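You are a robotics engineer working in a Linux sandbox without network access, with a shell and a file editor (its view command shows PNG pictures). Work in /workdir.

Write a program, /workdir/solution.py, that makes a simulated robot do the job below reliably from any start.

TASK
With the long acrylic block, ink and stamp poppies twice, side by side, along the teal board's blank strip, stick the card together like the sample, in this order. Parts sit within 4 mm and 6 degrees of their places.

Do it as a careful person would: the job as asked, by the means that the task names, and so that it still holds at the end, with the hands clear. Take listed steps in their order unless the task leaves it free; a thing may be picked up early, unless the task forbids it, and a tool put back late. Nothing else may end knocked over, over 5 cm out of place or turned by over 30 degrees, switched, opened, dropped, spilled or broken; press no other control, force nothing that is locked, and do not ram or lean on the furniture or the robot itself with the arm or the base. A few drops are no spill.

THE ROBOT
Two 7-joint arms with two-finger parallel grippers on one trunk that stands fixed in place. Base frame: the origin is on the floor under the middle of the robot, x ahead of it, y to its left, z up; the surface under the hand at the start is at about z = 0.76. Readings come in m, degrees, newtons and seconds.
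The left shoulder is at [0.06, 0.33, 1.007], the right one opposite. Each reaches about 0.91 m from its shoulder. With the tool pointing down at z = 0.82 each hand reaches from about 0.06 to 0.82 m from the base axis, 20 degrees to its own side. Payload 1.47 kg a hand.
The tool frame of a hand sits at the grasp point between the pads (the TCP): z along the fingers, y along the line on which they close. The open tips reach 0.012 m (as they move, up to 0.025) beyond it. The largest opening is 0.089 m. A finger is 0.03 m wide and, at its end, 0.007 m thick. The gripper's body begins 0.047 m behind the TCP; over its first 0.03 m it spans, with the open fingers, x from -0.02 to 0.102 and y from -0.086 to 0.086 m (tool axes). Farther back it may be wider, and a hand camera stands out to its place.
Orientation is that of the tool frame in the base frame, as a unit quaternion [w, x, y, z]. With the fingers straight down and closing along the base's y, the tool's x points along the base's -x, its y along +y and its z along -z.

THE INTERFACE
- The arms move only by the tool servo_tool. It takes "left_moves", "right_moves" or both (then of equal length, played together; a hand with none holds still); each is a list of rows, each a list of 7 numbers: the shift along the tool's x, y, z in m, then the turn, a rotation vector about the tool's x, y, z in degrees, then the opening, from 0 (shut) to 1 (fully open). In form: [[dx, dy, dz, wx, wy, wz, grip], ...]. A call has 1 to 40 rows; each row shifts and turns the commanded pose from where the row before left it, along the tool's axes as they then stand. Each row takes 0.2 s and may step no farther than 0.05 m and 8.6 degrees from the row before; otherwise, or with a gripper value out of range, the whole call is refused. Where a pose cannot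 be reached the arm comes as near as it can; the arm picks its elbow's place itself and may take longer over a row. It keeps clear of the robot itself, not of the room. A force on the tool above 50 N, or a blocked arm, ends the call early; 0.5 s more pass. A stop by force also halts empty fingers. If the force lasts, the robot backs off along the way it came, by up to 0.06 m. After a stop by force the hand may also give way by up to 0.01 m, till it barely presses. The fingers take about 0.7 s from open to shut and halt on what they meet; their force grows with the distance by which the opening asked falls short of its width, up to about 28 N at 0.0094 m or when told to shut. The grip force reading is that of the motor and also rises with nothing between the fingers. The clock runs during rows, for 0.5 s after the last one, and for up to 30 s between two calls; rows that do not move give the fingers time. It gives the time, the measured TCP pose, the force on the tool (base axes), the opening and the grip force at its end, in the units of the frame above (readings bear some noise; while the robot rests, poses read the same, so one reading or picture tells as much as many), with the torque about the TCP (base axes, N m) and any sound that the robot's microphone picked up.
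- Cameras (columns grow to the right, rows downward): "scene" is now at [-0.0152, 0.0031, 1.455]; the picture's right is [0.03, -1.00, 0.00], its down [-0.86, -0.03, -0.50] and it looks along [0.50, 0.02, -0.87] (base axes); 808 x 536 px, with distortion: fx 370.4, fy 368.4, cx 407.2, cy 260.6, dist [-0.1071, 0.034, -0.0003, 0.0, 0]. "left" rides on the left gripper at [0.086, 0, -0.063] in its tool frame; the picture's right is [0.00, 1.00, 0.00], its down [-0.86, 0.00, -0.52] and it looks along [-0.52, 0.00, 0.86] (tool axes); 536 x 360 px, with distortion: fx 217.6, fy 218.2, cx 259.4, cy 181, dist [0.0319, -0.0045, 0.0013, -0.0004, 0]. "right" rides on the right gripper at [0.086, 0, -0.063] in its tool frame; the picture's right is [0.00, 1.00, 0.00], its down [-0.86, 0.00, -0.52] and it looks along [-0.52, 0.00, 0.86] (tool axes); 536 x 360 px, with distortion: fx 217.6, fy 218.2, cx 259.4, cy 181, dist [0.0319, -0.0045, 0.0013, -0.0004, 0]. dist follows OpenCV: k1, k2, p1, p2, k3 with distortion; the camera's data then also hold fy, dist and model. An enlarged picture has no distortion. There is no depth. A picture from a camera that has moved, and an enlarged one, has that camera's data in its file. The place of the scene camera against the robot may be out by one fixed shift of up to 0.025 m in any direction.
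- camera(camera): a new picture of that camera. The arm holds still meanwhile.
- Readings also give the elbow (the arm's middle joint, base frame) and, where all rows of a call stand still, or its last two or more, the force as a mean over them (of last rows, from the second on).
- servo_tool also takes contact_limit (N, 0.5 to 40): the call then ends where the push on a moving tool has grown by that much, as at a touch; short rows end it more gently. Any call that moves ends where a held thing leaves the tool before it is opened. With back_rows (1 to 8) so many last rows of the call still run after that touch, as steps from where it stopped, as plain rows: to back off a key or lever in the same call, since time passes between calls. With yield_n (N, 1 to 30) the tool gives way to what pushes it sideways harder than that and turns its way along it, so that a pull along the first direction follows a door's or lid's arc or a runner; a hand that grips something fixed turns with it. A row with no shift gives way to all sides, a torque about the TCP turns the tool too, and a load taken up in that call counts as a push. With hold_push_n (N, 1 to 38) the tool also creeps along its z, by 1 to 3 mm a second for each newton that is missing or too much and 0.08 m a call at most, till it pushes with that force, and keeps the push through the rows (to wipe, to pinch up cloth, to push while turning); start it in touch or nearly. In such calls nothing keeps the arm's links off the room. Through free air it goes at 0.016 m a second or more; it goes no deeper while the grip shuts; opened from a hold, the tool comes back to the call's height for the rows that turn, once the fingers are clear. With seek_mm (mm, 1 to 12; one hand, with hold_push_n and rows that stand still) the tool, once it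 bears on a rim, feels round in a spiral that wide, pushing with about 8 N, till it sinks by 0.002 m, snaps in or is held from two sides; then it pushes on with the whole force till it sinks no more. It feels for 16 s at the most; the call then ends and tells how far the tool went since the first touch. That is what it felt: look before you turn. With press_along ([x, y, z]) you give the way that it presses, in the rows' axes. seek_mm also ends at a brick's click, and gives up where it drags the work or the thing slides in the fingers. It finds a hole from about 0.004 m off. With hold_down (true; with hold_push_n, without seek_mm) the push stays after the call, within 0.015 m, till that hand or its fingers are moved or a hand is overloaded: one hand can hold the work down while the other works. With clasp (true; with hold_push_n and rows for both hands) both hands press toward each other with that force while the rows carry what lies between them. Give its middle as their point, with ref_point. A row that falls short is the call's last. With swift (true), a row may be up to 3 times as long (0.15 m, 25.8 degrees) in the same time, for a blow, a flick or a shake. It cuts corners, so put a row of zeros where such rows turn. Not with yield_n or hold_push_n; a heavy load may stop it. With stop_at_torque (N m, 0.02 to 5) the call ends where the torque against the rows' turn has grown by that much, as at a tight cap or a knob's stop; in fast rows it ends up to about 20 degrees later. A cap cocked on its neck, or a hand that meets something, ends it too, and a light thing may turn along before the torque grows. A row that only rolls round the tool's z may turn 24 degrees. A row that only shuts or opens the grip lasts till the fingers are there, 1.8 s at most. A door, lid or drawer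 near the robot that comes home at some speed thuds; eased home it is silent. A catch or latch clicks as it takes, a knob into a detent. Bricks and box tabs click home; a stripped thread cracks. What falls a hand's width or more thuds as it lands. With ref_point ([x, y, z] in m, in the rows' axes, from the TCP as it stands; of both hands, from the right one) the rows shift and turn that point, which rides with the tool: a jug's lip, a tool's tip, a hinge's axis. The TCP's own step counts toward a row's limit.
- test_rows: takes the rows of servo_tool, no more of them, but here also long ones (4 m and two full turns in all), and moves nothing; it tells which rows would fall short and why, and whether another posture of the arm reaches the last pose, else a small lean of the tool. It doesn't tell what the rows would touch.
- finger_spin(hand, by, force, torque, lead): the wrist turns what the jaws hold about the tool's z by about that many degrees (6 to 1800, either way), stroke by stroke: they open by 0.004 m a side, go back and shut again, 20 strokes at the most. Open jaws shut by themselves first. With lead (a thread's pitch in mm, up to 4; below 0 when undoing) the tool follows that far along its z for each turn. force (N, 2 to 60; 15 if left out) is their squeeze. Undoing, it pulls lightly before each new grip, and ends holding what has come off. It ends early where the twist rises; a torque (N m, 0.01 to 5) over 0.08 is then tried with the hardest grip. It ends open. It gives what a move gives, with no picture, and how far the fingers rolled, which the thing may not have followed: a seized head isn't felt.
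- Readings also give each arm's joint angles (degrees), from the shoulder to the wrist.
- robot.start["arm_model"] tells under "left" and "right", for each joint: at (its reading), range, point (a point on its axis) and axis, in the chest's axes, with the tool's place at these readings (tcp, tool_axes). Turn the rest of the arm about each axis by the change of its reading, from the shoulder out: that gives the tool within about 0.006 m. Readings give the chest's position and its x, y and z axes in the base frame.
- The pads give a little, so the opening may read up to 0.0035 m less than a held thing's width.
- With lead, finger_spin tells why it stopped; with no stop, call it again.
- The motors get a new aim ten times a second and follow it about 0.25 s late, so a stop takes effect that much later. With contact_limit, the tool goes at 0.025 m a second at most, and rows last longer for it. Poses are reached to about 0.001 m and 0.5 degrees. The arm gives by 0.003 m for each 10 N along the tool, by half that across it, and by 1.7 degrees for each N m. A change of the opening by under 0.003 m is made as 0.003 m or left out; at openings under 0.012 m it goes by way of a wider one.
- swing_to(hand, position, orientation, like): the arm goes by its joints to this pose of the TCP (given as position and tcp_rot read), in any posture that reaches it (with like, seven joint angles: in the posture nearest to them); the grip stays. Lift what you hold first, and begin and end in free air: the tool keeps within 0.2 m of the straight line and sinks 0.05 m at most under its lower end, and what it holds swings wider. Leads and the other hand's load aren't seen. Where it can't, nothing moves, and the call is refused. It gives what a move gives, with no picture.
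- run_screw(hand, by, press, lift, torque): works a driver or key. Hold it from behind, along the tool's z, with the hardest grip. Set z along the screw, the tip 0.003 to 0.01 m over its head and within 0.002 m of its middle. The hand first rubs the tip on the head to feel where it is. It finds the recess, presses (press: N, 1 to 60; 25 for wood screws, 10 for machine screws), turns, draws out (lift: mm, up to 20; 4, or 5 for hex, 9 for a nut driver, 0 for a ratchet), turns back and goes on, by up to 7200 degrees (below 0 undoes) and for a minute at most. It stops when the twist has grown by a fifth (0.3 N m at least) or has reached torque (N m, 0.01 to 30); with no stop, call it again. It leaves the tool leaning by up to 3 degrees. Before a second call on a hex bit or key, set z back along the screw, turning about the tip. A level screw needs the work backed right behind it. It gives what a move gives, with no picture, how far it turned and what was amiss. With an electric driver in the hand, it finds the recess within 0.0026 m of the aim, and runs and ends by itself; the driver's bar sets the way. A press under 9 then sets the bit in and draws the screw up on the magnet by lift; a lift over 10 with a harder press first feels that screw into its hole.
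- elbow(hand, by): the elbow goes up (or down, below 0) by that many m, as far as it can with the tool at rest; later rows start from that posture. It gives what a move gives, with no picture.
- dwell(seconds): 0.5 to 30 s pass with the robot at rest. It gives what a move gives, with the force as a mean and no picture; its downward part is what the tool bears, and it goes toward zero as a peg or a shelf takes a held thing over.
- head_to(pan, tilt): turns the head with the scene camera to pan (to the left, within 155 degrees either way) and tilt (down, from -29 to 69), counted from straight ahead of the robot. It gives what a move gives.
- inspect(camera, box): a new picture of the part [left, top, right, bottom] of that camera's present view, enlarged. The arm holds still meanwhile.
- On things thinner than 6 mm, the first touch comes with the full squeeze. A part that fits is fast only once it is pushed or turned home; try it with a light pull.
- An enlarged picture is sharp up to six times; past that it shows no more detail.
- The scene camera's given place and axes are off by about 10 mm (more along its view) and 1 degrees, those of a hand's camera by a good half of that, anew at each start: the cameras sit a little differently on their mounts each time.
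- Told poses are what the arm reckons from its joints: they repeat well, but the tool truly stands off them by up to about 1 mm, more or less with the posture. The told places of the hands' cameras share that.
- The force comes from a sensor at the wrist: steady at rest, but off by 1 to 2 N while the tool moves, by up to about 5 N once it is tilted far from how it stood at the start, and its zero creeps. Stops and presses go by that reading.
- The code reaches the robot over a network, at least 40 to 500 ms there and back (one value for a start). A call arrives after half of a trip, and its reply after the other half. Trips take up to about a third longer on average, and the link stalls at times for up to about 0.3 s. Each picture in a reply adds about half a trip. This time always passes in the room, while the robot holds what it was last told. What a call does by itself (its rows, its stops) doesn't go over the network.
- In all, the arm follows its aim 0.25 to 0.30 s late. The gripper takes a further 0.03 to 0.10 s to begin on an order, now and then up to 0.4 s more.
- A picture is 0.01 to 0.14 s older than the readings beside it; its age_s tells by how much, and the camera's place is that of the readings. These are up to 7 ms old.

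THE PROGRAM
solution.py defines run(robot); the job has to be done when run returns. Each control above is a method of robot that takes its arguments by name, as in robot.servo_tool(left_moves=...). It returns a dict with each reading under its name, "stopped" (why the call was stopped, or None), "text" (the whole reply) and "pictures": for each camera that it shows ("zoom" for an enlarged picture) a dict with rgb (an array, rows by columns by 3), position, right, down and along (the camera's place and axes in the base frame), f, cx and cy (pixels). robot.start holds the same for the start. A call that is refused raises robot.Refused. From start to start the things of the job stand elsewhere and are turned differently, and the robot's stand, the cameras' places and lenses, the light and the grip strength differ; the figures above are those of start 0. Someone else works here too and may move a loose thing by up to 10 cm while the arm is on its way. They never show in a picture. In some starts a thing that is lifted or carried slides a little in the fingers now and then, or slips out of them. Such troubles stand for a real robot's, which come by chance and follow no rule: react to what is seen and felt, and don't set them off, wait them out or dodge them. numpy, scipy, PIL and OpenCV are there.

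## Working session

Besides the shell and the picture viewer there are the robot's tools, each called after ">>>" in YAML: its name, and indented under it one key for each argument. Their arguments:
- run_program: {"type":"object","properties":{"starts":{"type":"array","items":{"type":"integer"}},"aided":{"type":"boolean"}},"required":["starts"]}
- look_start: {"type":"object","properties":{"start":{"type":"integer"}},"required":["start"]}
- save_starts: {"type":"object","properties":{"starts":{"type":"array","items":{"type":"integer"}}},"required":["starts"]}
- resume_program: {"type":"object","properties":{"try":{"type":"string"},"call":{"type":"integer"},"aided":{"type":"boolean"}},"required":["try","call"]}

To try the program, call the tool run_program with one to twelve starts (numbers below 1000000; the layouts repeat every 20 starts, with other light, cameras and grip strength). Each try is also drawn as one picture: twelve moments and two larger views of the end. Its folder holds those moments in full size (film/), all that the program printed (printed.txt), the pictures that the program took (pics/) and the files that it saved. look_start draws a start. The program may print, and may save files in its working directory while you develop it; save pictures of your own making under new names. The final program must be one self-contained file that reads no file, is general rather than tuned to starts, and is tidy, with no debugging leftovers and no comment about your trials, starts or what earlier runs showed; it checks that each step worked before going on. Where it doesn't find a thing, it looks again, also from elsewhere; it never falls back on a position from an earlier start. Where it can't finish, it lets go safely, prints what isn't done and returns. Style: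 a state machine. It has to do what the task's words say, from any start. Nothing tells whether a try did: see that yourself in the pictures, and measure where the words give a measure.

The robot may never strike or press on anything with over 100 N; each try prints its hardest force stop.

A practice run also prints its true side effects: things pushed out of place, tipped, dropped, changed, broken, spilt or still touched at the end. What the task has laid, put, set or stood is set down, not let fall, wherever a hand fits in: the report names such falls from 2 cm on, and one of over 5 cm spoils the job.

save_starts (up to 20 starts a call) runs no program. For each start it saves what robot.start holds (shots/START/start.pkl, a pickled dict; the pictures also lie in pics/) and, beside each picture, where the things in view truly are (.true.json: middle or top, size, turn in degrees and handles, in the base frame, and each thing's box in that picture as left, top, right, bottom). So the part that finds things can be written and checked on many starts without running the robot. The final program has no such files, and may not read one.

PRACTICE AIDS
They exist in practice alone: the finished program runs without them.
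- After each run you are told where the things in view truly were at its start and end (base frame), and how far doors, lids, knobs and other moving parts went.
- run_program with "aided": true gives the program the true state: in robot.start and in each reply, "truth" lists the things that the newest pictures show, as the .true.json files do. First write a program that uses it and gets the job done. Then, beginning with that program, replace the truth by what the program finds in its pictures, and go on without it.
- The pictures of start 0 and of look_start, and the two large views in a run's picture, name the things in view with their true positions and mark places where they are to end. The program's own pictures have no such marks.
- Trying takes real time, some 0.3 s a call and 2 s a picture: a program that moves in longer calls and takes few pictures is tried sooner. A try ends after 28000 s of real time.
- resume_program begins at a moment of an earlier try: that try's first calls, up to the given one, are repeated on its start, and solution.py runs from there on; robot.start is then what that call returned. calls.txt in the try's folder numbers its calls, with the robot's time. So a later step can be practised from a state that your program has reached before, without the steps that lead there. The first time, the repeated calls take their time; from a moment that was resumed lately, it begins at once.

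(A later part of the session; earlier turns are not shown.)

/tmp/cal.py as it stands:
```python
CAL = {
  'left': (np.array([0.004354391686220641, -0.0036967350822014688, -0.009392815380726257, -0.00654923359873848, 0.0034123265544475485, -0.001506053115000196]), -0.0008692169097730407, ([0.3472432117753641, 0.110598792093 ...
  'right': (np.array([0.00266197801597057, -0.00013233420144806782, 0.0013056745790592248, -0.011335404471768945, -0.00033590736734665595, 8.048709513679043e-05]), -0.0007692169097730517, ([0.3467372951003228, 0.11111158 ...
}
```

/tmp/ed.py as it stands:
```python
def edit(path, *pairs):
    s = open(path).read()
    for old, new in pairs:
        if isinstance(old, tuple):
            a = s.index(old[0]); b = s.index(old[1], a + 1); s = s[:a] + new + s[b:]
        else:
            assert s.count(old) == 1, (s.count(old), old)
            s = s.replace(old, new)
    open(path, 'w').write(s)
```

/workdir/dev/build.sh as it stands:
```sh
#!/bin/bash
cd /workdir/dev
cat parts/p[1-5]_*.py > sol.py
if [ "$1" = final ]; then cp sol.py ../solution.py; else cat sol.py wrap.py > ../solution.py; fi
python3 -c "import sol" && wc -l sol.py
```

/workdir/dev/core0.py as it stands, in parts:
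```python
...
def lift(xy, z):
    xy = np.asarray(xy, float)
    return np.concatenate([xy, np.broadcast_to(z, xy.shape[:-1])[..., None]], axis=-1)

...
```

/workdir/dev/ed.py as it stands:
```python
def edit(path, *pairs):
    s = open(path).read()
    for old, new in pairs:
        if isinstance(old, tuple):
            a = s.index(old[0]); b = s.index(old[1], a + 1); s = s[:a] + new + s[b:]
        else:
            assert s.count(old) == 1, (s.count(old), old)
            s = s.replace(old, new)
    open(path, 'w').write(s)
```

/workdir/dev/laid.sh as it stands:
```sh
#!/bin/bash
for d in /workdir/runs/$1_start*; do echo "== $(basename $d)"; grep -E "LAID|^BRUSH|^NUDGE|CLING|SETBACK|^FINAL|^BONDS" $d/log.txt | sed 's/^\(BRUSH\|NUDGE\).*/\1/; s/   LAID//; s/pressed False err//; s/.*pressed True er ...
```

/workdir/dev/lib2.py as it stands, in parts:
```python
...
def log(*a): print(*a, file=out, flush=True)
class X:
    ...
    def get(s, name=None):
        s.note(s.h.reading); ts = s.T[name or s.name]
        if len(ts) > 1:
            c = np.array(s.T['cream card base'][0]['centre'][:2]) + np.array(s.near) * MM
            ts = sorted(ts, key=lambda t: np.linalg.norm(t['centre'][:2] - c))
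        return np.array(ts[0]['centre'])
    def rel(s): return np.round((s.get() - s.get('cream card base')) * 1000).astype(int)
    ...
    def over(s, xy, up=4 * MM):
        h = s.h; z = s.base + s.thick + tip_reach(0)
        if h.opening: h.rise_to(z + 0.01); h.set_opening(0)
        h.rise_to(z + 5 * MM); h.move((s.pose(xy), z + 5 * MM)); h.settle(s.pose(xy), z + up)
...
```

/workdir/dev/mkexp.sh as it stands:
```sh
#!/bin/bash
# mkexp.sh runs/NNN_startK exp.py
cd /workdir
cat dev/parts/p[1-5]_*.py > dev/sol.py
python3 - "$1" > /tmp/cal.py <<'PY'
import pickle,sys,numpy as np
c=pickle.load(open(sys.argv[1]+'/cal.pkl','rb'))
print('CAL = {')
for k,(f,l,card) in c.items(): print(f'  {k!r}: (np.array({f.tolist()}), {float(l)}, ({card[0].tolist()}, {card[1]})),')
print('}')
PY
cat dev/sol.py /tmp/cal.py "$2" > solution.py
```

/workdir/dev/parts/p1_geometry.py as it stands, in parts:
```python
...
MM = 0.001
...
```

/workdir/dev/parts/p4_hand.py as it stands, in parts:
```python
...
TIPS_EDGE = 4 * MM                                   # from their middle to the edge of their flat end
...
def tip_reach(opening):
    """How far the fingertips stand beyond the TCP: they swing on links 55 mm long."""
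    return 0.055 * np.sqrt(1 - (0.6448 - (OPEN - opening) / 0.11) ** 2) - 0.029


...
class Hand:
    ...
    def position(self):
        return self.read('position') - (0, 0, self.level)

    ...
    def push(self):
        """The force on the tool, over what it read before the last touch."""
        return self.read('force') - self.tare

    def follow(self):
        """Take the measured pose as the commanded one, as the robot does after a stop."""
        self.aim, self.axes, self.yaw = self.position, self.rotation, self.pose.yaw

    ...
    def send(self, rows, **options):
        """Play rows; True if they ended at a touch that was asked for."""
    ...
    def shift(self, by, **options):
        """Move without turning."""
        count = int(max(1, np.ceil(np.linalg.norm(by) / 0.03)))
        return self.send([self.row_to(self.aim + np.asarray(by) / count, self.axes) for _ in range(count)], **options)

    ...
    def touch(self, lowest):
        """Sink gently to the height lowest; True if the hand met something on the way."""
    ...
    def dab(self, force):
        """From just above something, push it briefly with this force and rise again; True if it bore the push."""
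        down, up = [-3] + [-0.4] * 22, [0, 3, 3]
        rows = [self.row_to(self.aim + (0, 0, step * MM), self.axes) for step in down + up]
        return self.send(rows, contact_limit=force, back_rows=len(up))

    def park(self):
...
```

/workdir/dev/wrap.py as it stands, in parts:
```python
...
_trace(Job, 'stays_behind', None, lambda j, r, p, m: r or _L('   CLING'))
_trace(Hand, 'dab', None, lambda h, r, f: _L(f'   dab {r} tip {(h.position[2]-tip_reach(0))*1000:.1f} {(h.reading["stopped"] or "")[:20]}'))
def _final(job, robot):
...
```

>>> run_program:
  starts: [10,15,16,17]
  aided: true

```text
start 10: the program ran to its end; ended at 571 s after 415 calls; force stops 0; side effects: none; picture: runs/064_start10/film.png
truly, at the start (base frame, m): long acrylic block middle [0.539, -0.444, 0.772], turned 21.0 degrees; blank strip middle [0.337, -0.212, 0.78], turned -90.0 degrees; red dotted border middle [0.415, -0.212, 0.78], turned -90.0 degrees; red dotted border middle [0.457, -0.212, 0.78], turned -90.0 degrees; green banner middle [0.453, 0.12, 0.78], turned -90.0 degrees; red paper poppy middle [0.393, 0.158, 0.78], turned -90.0 degrees; orange paper poppy middle [0.393, 0.086, 0.78], turned -90.0 degrees; black poppy centre middle [0.329, 0.158, 0.781], turned -90.0 degrees; black poppy centre middle [0.329, 0.086, 0.781], turned -90.0 degrees; sample card easel middle [0.454, -0.04, 0.831], turned -90.0 degrees; black ink pad middle [0.403, -0.387, 0.769], turned -2.0 degrees; teal layout board middle [0.385, -0.04, 0.769], turned -90.0 degrees; cream card base middle [0.345, -0.04, 0.772], turned -90.0 degrees; poppy field cling stamp middle [0.54, -0.444, 0.762], turned -159.0 degrees; grid paper middle [0.686, -0.002, 0.763], its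 own corners [[0.547, 0.214, 0.763], [0.546, -0.218, 0.763], [0.825, -0.219, 0.763], [0.826, 0.213, 0.763]], 100% lying open; white card strip middle [0.702, -0.005, 0.765], its own corners [[0.675, 0.066, 0.766], [0.672, -0.074, 0.765], [0.729, -0.075, 0.765], [0.732, 0.064, 0.766]], 100% lying open
truly, at the end (base frame, m): long acrylic block middle [0.54, -0.443, 0.772], turned 20.0 degrees; blank strip middle [0.359, -0.04, 0.774], turned -91.0 degrees; red dotted border middle [0.415, -0.212, 0.78], turned -90.0 degrees; red dotted border middle [0.457, -0.212, 0.78], turned -90.0 degrees; green banner middle [0.453, 0.12, 0.78], turned -90.0 degrees; red paper poppy middle [0.393, 0.158, 0.78], turned -90.0 degrees; orange paper poppy middle [0.393, 0.086, 0.78], turned -90.0 degrees; black poppy centre middle [0.329, 0.158, 0.781], turned -90.0 degrees; black poppy centre middle [0.329, 0.086, 0.781], turned -90.0 degrees; stamp cleaner spray trigger middle [0.548, -0.72, 0.94], turned to -0.0 degrees (shut 0.0, open 20.0); black ink pad middle [0.404, -0.385, 0.769], turned -2.0 degrees; poppy field cling stamp middle [0.54, -0.444, 0.762], turned -160.0 degrees; stamp cleaner spray middle [0.575, -0.735, 0.872], turned -30.0 degrees; stamp scrub pad middle [0.595, -0.6, 0.767], turned -93.0 degrees; plate of the stamping platform middle [0.626, 0.52, 0.775], turned to -0.2 degrees (shut 0.0, open 108.0); butterfly cling stamp middle [0.63, 0.52, 0.77], turned 90.0 degrees
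truly, parts that move: stamp cleaner spray trigger turns from 0 (shut) to 20 (open) degrees: -0 at the start, -0 to -0 on the way, -0 at the end; plate of the stamping platform turns from 0 (shut) to 108 (open) degrees: -0.2 at the start, -0.2 to -0.2 on the way, -0.2 at the end
press: the fingertips met nothing at the strip
press: the fingertips met nothing at the strip
press: the fingertips met nothing at the strip
press: the fingertips met nothing at the strip
press: the fingertips met nothing at the strip
press: the fingertips met nothing at the strip
press: the fingertips met nothing at the strip
press: the fingertips met nothing at the strip
press: the fingertips met nothing at the strip
Not done: the strip is not stuck on; the lower border is not stuck on; the upper border is not stuck on; the orange poppy is not stuck on; the red poppy is not stuck on; the banner is not stuck on; the orange poppy's centre is not stuck on; the red poppy's centre is not stuck on.

start 15: the program ran to its end; ended at 561 s after 410 calls; force stops 0; side effects: none; picture: runs/064_start15/film.png
truly, at the start (base frame, m): long acrylic block middle [0.537, -0.312, 0.772], turned -156.0 degrees; blank strip middle [0.287, -0.112, 0.78], turned -90.0 degrees; red dotted border middle [0.365, -0.112, 0.78], turned -90.0 degrees; red dotted border middle [0.407, -0.112, 0.78], turned -90.0 degrees; green banner middle [0.403, 0.22, 0.78], turned -90.0 degrees; red paper poppy middle [0.343, 0.258, 0.78], turned -90.0 degrees; orange paper poppy middle [0.343, 0.186, 0.78], turned -90.0 degrees; black poppy centre middle [0.279, 0.258, 0.781], turned -90.0 degrees; black poppy centre middle [0.279, 0.186, 0.781], turned -90.0 degrees; black ink pad middle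 [0.361, -0.273, 0.769], turned -9.0 degrees; sample card easel middle [0.404, 0.06, 0.831], turned -90.0 degrees; poppy field cling stamp middle [0.537, -0.311, 0.762], turned 24.0 degrees; teal layout board middle [0.335, 0.06, 0.769], turned -90.0 degrees; cream card base middle [0.295, 0.06, 0.772], turned -90.0 degrees; grid paper middle [0.636, 0.098, 0.763], its own corners [[0.497, 0.314, 0.763], [0.496, -0.118, 0.763], [0.775, -0.119, 0.763], [0.776, 0.313, 0.763]], 100% lying open; white card strip middle [0.652, 0.095, 0.765], its own corners [[0.625, 0.166, 0.766], [0.622, 0.026, 0.765], [0.679, 0.025, 0.765], [0.682, 0.164, 0.766]], 100% lying open
truly, at the end (base frame, m): long acrylic block middle [0.537, -0.311, 0.772], turned -156.0 degrees; blank strip middle [0.309, 0.06, 0.774], turned -89.0 degrees; red dotted border middle [0.365, -0.112, 0.78], turned -90.0 degrees; red dotted border middle [0.407, -0.112, 0.78], turned -90.0 degrees; green banner middle [0.403, 0.22, 0.78], turned -90.0 degrees; red paper poppy middle [0.343, 0.258, 0.78], turned -90.0 degrees; orange paper poppy middle [0.343, 0.186, 0.78], turned -90.0 degrees; black poppy centre middle [0.279, 0.258, 0.781], turned -90.0 degrees; black poppy centre middle [0.279, 0.186, 0.781], turned -90.0 degrees; stamp cleaner spray trigger middle [0.498, -0.62, 0.94], turned to -0.0 degrees (shut 0.0, open 20.0); stamp cleaner spray middle [0.525, -0.635, 0.872], turned -30.0 degrees; stamp scrub pad middle [0.545, -0.5, 0.767], turned -93.0 degrees; black ink pad middle [0.362, -0.272, 0.769], turned -9.0 degrees; plate of the stamping platform middle [0.576, 0.62, 0.775], turned to -0.2 degrees (shut 0.0, open 108.0); butterfly cling stamp middle [0.58, 0.62, 0.77], turned 90.0 degrees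; stamping platform middle [0.588, 0.62, 0.77], turned -90.0 degrees
truly, parts that move: plate of the stamping platform turns from 0 (shut) to 108 (open) degrees: -0.2 at the start, -0.2 to -0.2 on the way, -0.2 at the end; stamp cleaner spray trigger turns from 0 (shut) to 20 (open) degrees: -0 at the start, -0 to -0 on the way, -0 at the end
press: the fingertips met nothing at the strip
press: the fingertips met nothing at the strip
press: the fingertips met nothing at the strip
press: the fingertips met nothing at the strip
press: the fingertips met nothing at the strip
press: the fingertips met nothing at the strip
press: the fingertips met nothing at the strip
press: the fingertips met nothing at the strip
press: the fingertips met nothing at the strip
Not done: the strip is not stuck on; the lower border is not stuck on; the upper border is not stuck on; the orange poppy is not stuck on; the red poppy is not stuck on; the banner is not stuck on; the orange poppy's centre is not stuck on; the red poppy's centre is not stuck on.

start 16: the program ran to its end; ended at 676 s after 409 calls; force stops 0; side effects: none; picture: runs/064_start16/film.png
truly, at the start (base frame, m): long acrylic block middle [0.607, -0.317, 0.772], turned -178.0 degrees; blank strip middle [0.387, -0.112, 0.78], turned -90.0 degrees; red dotted border middle [0.465, -0.112, 0.78], turned -90.0 degrees; red dotted border middle [0.507, -0.112, 0.78], turned -90.0 degrees; green banner middle [0.503, 0.22, 0.78], turned -90.0 degrees; red paper poppy middle [0.443, 0.258, 0.78], turned -90.0 degrees; orange paper poppy middle [0.443, 0.186, 0.78], turned -90.0 degrees; black poppy centre middle [0.379, 0.258, 0.781], turned -90.0 degrees; black poppy centre middle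 [0.379, 0.186, 0.781], turned -90.0 degrees; sample card easel middle [0.504, 0.06, 0.831], turned -90.0 degrees; cream card base middle [0.395, 0.06, 0.772], turned -90.0 degrees; teal layout board middle [0.435, 0.06, 0.769], turned -90.0 degrees; black ink pad middle [0.457, -0.34, 0.769], turned 1.0 degrees; poppy field cling stamp middle [0.607, -0.317, 0.762], turned 2.0 degrees; grid paper middle [0.736, 0.098, 0.763], its own corners [[0.597, 0.314, 0.763], [0.596, -0.118, 0.763], [0.875, -0.119, 0.763], [0.876, 0.313, 0.763]], 100% lying open; dragonfly cling stamp middle [0.746, 0.248, 0.767], turned -79.0 degrees
truly, at the end (base frame, m): long acrylic block middle [0.608, -0.318, 0.772], turned -178.0 degrees; blank strip middle [0.409, 0.059, 0.774], turned -91.0 degrees; red dotted border middle [0.465, -0.112, 0.78], turned -90.0 degrees; red dotted border middle [0.507, -0.112, 0.78], turned -90.0 degrees; green banner middle [0.503, 0.22, 0.78], turned -90.0 degrees; red paper poppy middle [0.443, 0.258, 0.78], turned -90.0 degrees; orange paper poppy middle [0.443, 0.186, 0.78], turned -90.0 degrees; black poppy centre middle [0.379, 0.258, 0.781], turned -90.0 degrees; black poppy centre middle [0.379, 0.186, 0.781], turned -90.0 degrees; stamp cleaner spray trigger middle [0.598, -0.62, 0.94], turned to -0.0 degrees (shut 0.0, open 20.0); black ink pad middle [0.455, -0.34, 0.769], turned 1.0 degrees; stamp cleaner spray middle [0.625, -0.635, 0.872], turned -30.0 degrees; stamp scrub pad middle [0.645, -0.5, 0.767], turned -93.0 degrees; poppy field cling stamp middle [0.607, -0.317, 0.762], turned 2.0 degrees
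truly, parts that move: stamp cleaner spray trigger turns from 0 (shut) to 20 (open) degrees: -0 at the start, -0 to -0 on the way, -0 at the end
press: the fingertips met nothing at the strip
press: the fingertips met nothing at the strip
press: the fingertips met nothing at the strip
press: the fingertips met nothing at the strip
press: the fingertips met nothing at the strip
press: the fingertips met nothing at the strip
press: the fingertips met nothing at the strip
press: the fingertips met nothing at the strip
press: the fingertips met nothing at the strip
Not done: the strip is not stuck on; the lower border is not stuck on; the upper border is not stuck on; the orange poppy is not stuck on; the red poppy is not stuck on; the banner is not stuck on; the orange poppy's centre is not stuck on; the red poppy's centre is not stuck on.

start 17: the program ran to its end; ended at 729 s after 500 calls; force stops 0; side effects: none; picture: runs/064_start17/film.png
truly, at the start (base frame, m): long acrylic block middle [0.658, -0.31, 0.772], turned 156.0 degrees; blank strip middle [0.387, -0.162, 0.78], turned -90.0 degrees; red dotted border middle [0.465, -0.162, 0.78], turned -90.0 degrees; red dotted border middle [0.507, -0.162, 0.78], turned -90.0 degrees; green banner middle [0.503, 0.17, 0.78], turned -90.0 degrees; red paper poppy middle [0.443, 0.208, 0.78], turned -90.0 degrees; orange paper poppy middle [0.443, 0.136, 0.78], turned -90.0 degrees; black poppy centre middle [0.379, 0.208, 0.781], turned -90.0 degrees; black poppy centre middle [0.379, 0.136, 0.781], turned -90.0 degrees; sample card easel middle [0.504, 0.01, 0.831], turned -90.0 degrees; cream card base middle [0.395, 0.01, 0.772], turned -90.0 degrees; black ink pad middle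 [0.474, -0.349, 0.769], turned -5.0 degrees; teal layout board middle [0.435, 0.01, 0.769], turned -90.0 degrees; poppy field cling stamp middle [0.658, -0.31, 0.762], turned -24.0 degrees
truly, at the end (base frame, m): long acrylic block middle [0.658, -0.31, 0.772], turned 156.0 degrees; blank strip middle [0.408, 0.01, 0.774], turned -92.0 degrees; red dotted border middle [0.465, -0.162, 0.78], turned -90.0 degrees; red dotted border middle [0.507, -0.162, 0.78], turned -90.0 degrees; green banner middle [0.503, 0.17, 0.78], turned -90.0 degrees; red paper poppy middle [0.443, 0.208, 0.78], turned -90.0 degrees; orange paper poppy middle [0.443, 0.136, 0.78], turned -90.0 degrees; black poppy centre middle [0.379, 0.208, 0.781], turned -90.0 degrees; black poppy centre middle [0.379, 0.136, 0.781], turned -90.0 degrees; stamp cleaner spray trigger middle [0.598, -0.67, 0.94], turned to -0.0 degrees (shut 0.0, open 20.0); black ink pad middle [0.472, -0.348, 0.769], turned -5.0 degrees; stamp cleaner spray middle [0.625, -0.685, 0.872], turned -30.0 degrees; stamp scrub pad middle [0.645, -0.55, 0.767], turned -93.0 degrees
truly, parts that move: stamp cleaner spray trigger turns from 0 (shut) to 20 (open) degrees: -0 at the start, -0 to -0 on the way, -0 at the end
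press: the fingertips met nothing at the strip
press: the fingertips met nothing at the strip
press: the fingertips met nothing at the strip
press: the fingertips met nothing at the strip
press: the fingertips met nothing at the strip
press: the fingertips met nothing at the strip
press: the fingertips met nothing at the strip
press: the fingertips met nothing at the strip
press: the fingertips met nothing at the strip
Not done: the strip is not stuck on; the lower border is not stuck on; the upper border is not stuck on; the orange poppy is not stuck on; the red poppy is not stuck on; the banner is not stuck on; the orange poppy's centre is not stuck on; the red poppy's centre is not stuck on.
```

```bash
cd /workdir; n=$(ls runs | tail -1 | cut -c1-3); echo $n; dev/laid.sh $n; grep -h "dab " runs/${n}_*/log.txt | head -12
```

```text
064
== 064_start10
 strip (0.7,-0.5,-1.1) gap 1000.0; SETBACK press the fingertips met nothing at the strip; strip (0.8,-0.5,-1.1) gap 1000.0; SETBACK press the fingertips met nothing at the strip; strip (0.7,-1.4,-1.0) gap 1000.0; SETBACK press the fingertips met nothing at the strip; strip (0.8,-0.5,-1.0) gap 1000.0; SETBACK press the fingertips met nothing at the strip; strip (0.7,-0.5,-1.0) gap 1000.0; SETBACK press the fingertips met nothing at the strip; strip (0.9,-0.2,-1.0) gap 1000.0; SETBACK press the fingertips met nothing at the strip; strip (0.7,-0.4,-1.0) gap 1000.0; SETBACK press the fingertips met nothing at the strip; strip (0.7,-0.4,-0.9) gap 1000.0; SETBACK press the fingertips met nothing at the strip; strip (0.7,-1.5,-1.0) gap 1000.0; SETBACK press the fingertips met nothing at the strip;FINAL card [0.345, -0.04, 0.772] -90.0 | blastr 1,0,-1,z2 | redbor 22,-172,0,z8 | redbor 65,-172,0,z8 | greban 148,128,0,z8 | redpop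 88,219,0,z8 | orapop 88,178,0,z8 | blacen 24,219,0,z9 | blacen 24,147,0,z9;BONDS ;
== 064_start15
 strip (0.7,-0.1,0.7) gap 1000.0; SETBACK press the fingertips met nothing at the strip; strip (0.5,-0.8,0.7) gap 1000.0; SETBACK press the fingertips met nothing at the strip; strip (0.8,-0.0,0.7) gap 1000.0; SETBACK press the fingertips met nothing at the strip; strip (0.6,-0.1,0.8) gap 1000.0; SETBACK press the fingertips met nothing at the strip; strip (0.7,0.1,0.7) gap 1000.0; SETBACK press the fingertips met nothing at the strip; strip (0.7,0.1,0.7) gap 1000.0; SETBACK press the fingertips met nothing at the strip; strip (0.9,-0.0,0.7) gap 1000.0; SETBACK press the fingertips met nothing at the strip; strip (0.8,-0.0,0.7) gap 1000.0; SETBACK press the fingertips met nothing at the strip; strip (0.8,-0.2,0.8) gap 1000.0; SETBACK press the fingertips met nothing at the strip;FINAL card [0.295, 0.06, 0.772] -90.0 | blastr 1,0,1,z2 | redbor 22,-172,0,z8 | redbor 64,-172,0,z8 | greban 148,128,0,z8 | redpop 88,219,0,z8 | orapop 88,178,0,z8 | blacen 24,219,0,z9 | blacen 24,147,0,z9;BONDS ;
== 064_start16
 strip (0.5,-0.4,-0.5) gap 1000.0; SETBACK press the fingertips met nothing at the strip; strip (0.6,-0.7,-0.6) gap 1000.0; SETBACK press the fingertips met nothing at the strip; strip (0.3,-1.5,-0.6) gap 1000.0; SETBACK press the fingertips met nothing at the strip; strip (0.5,-0.7,-0.6) gap 1000.0; SETBACK press the fingertips met nothing at the strip; strip (0.4,-0.7,-0.6) gap 1000.0; SETBACK press the fingertips met nothing at the strip; strip (0.4,-1.5,-0.6) gap 1000.0; SETBACK press the fingertips met nothing at the strip; strip (0.4,-0.7,-0.6) gap 1000.0; SETBACK press the fingertips met nothing at the strip; strip (0.3,-1.5,-0.6) gap 1000.0; SETBACK press the fingertips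 met nothing at the strip; strip (0.4,-1.6,-0.6) gap 1000.0; SETBACK press the fingertips met nothing at the strip;FINAL card [0.395, 0.06, 0.772] -90.0 | blastr 0,-1,-1,z2 | redbor 22,-172,0,z8 | redbor 64,-172,0,z8 | greban 148,128,0,z8 | redpop 88,219,0,z8 | orapop 88,178,0,z8 | blacen 24,219,0,z9 | blacen 24,147,0,z9;BONDS ;
== 064_start17
 strip (-0.5,-0.1,-1.8) gap 1000.0; SETBACK press the fingertips met nothing at the strip; strip (-0.6,-0.3,-2.1) gap 1000.0;NUDGE; strip (-0.4,-0.3,-2.0) gap 1000.0;NUDGE; strip (-0.6,-0.2,-1.9) gap 1000.0;NUDGE; strip (-0.6,-0.3,-2.0) gap 1000.0;NUDGE; strip (-0.5,-0.2,-1.9) gap 1000.0;NUDGE; strip (-0.6,-0.0,-1.9) gap 1000.0;NUDGE; strip (-0.7,-0.2,-2.0) gap 1000.0; SETBACK press the fingertips met nothing at the strip; strip (-0.6,-0.1,-1.8) gap 1000.0; SETBACK press the fingertips met nothing at the strip; strip (-0.6,-1.1,-1.8) gap 1000.0; SETBACK press the fingertips met nothing at the strip; strip (-0.6,-0.1,-1.9) gap 1000.0; SETBACK press the fingertips met nothing at the strip; strip (-0.4,-0.2,-1.9) gap 1000.0; SETBACK press the fingertips met nothing at the strip; strip (-0.6,-1.1,-2.0) gap 1000.0; SETBACK press the fingertips met nothing at the strip; strip (-0.6,-0.2,-1.9) gap 1000.0; SETBACK press the fingertips met nothing at the strip; strip (-0.6,-0.0,-1.9) gap 1000.0; SETBACK press the fingertips met nothing at the strip;FINAL card [0.395, 0.01, 0.772] -90.0 | blastr -1,0,-2,z2 | redbor 22,-172,0,z8 | redbor 64,-172,0,z8 | greban 148,128,0,z8 | redpop 88,219,0,z8 | orapop 88,178,0,z8 | blacen 24,219,0,z9 | blacen 24,147,0,z9;BONDS ;
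   dab False tip 780.3 
   dab False tip 780.5 
   dab False tip 780.6 
   dab False tip 780.9 
   dab False tip 780.6 
   dab False tip 780.7 
   dab False tip 780.8 
   dab False tip 780.4 
   dab False tip 780.8 
   dab False tip 780.6 
   dab False tip 780.5 
   dab False tip 780.3 
```

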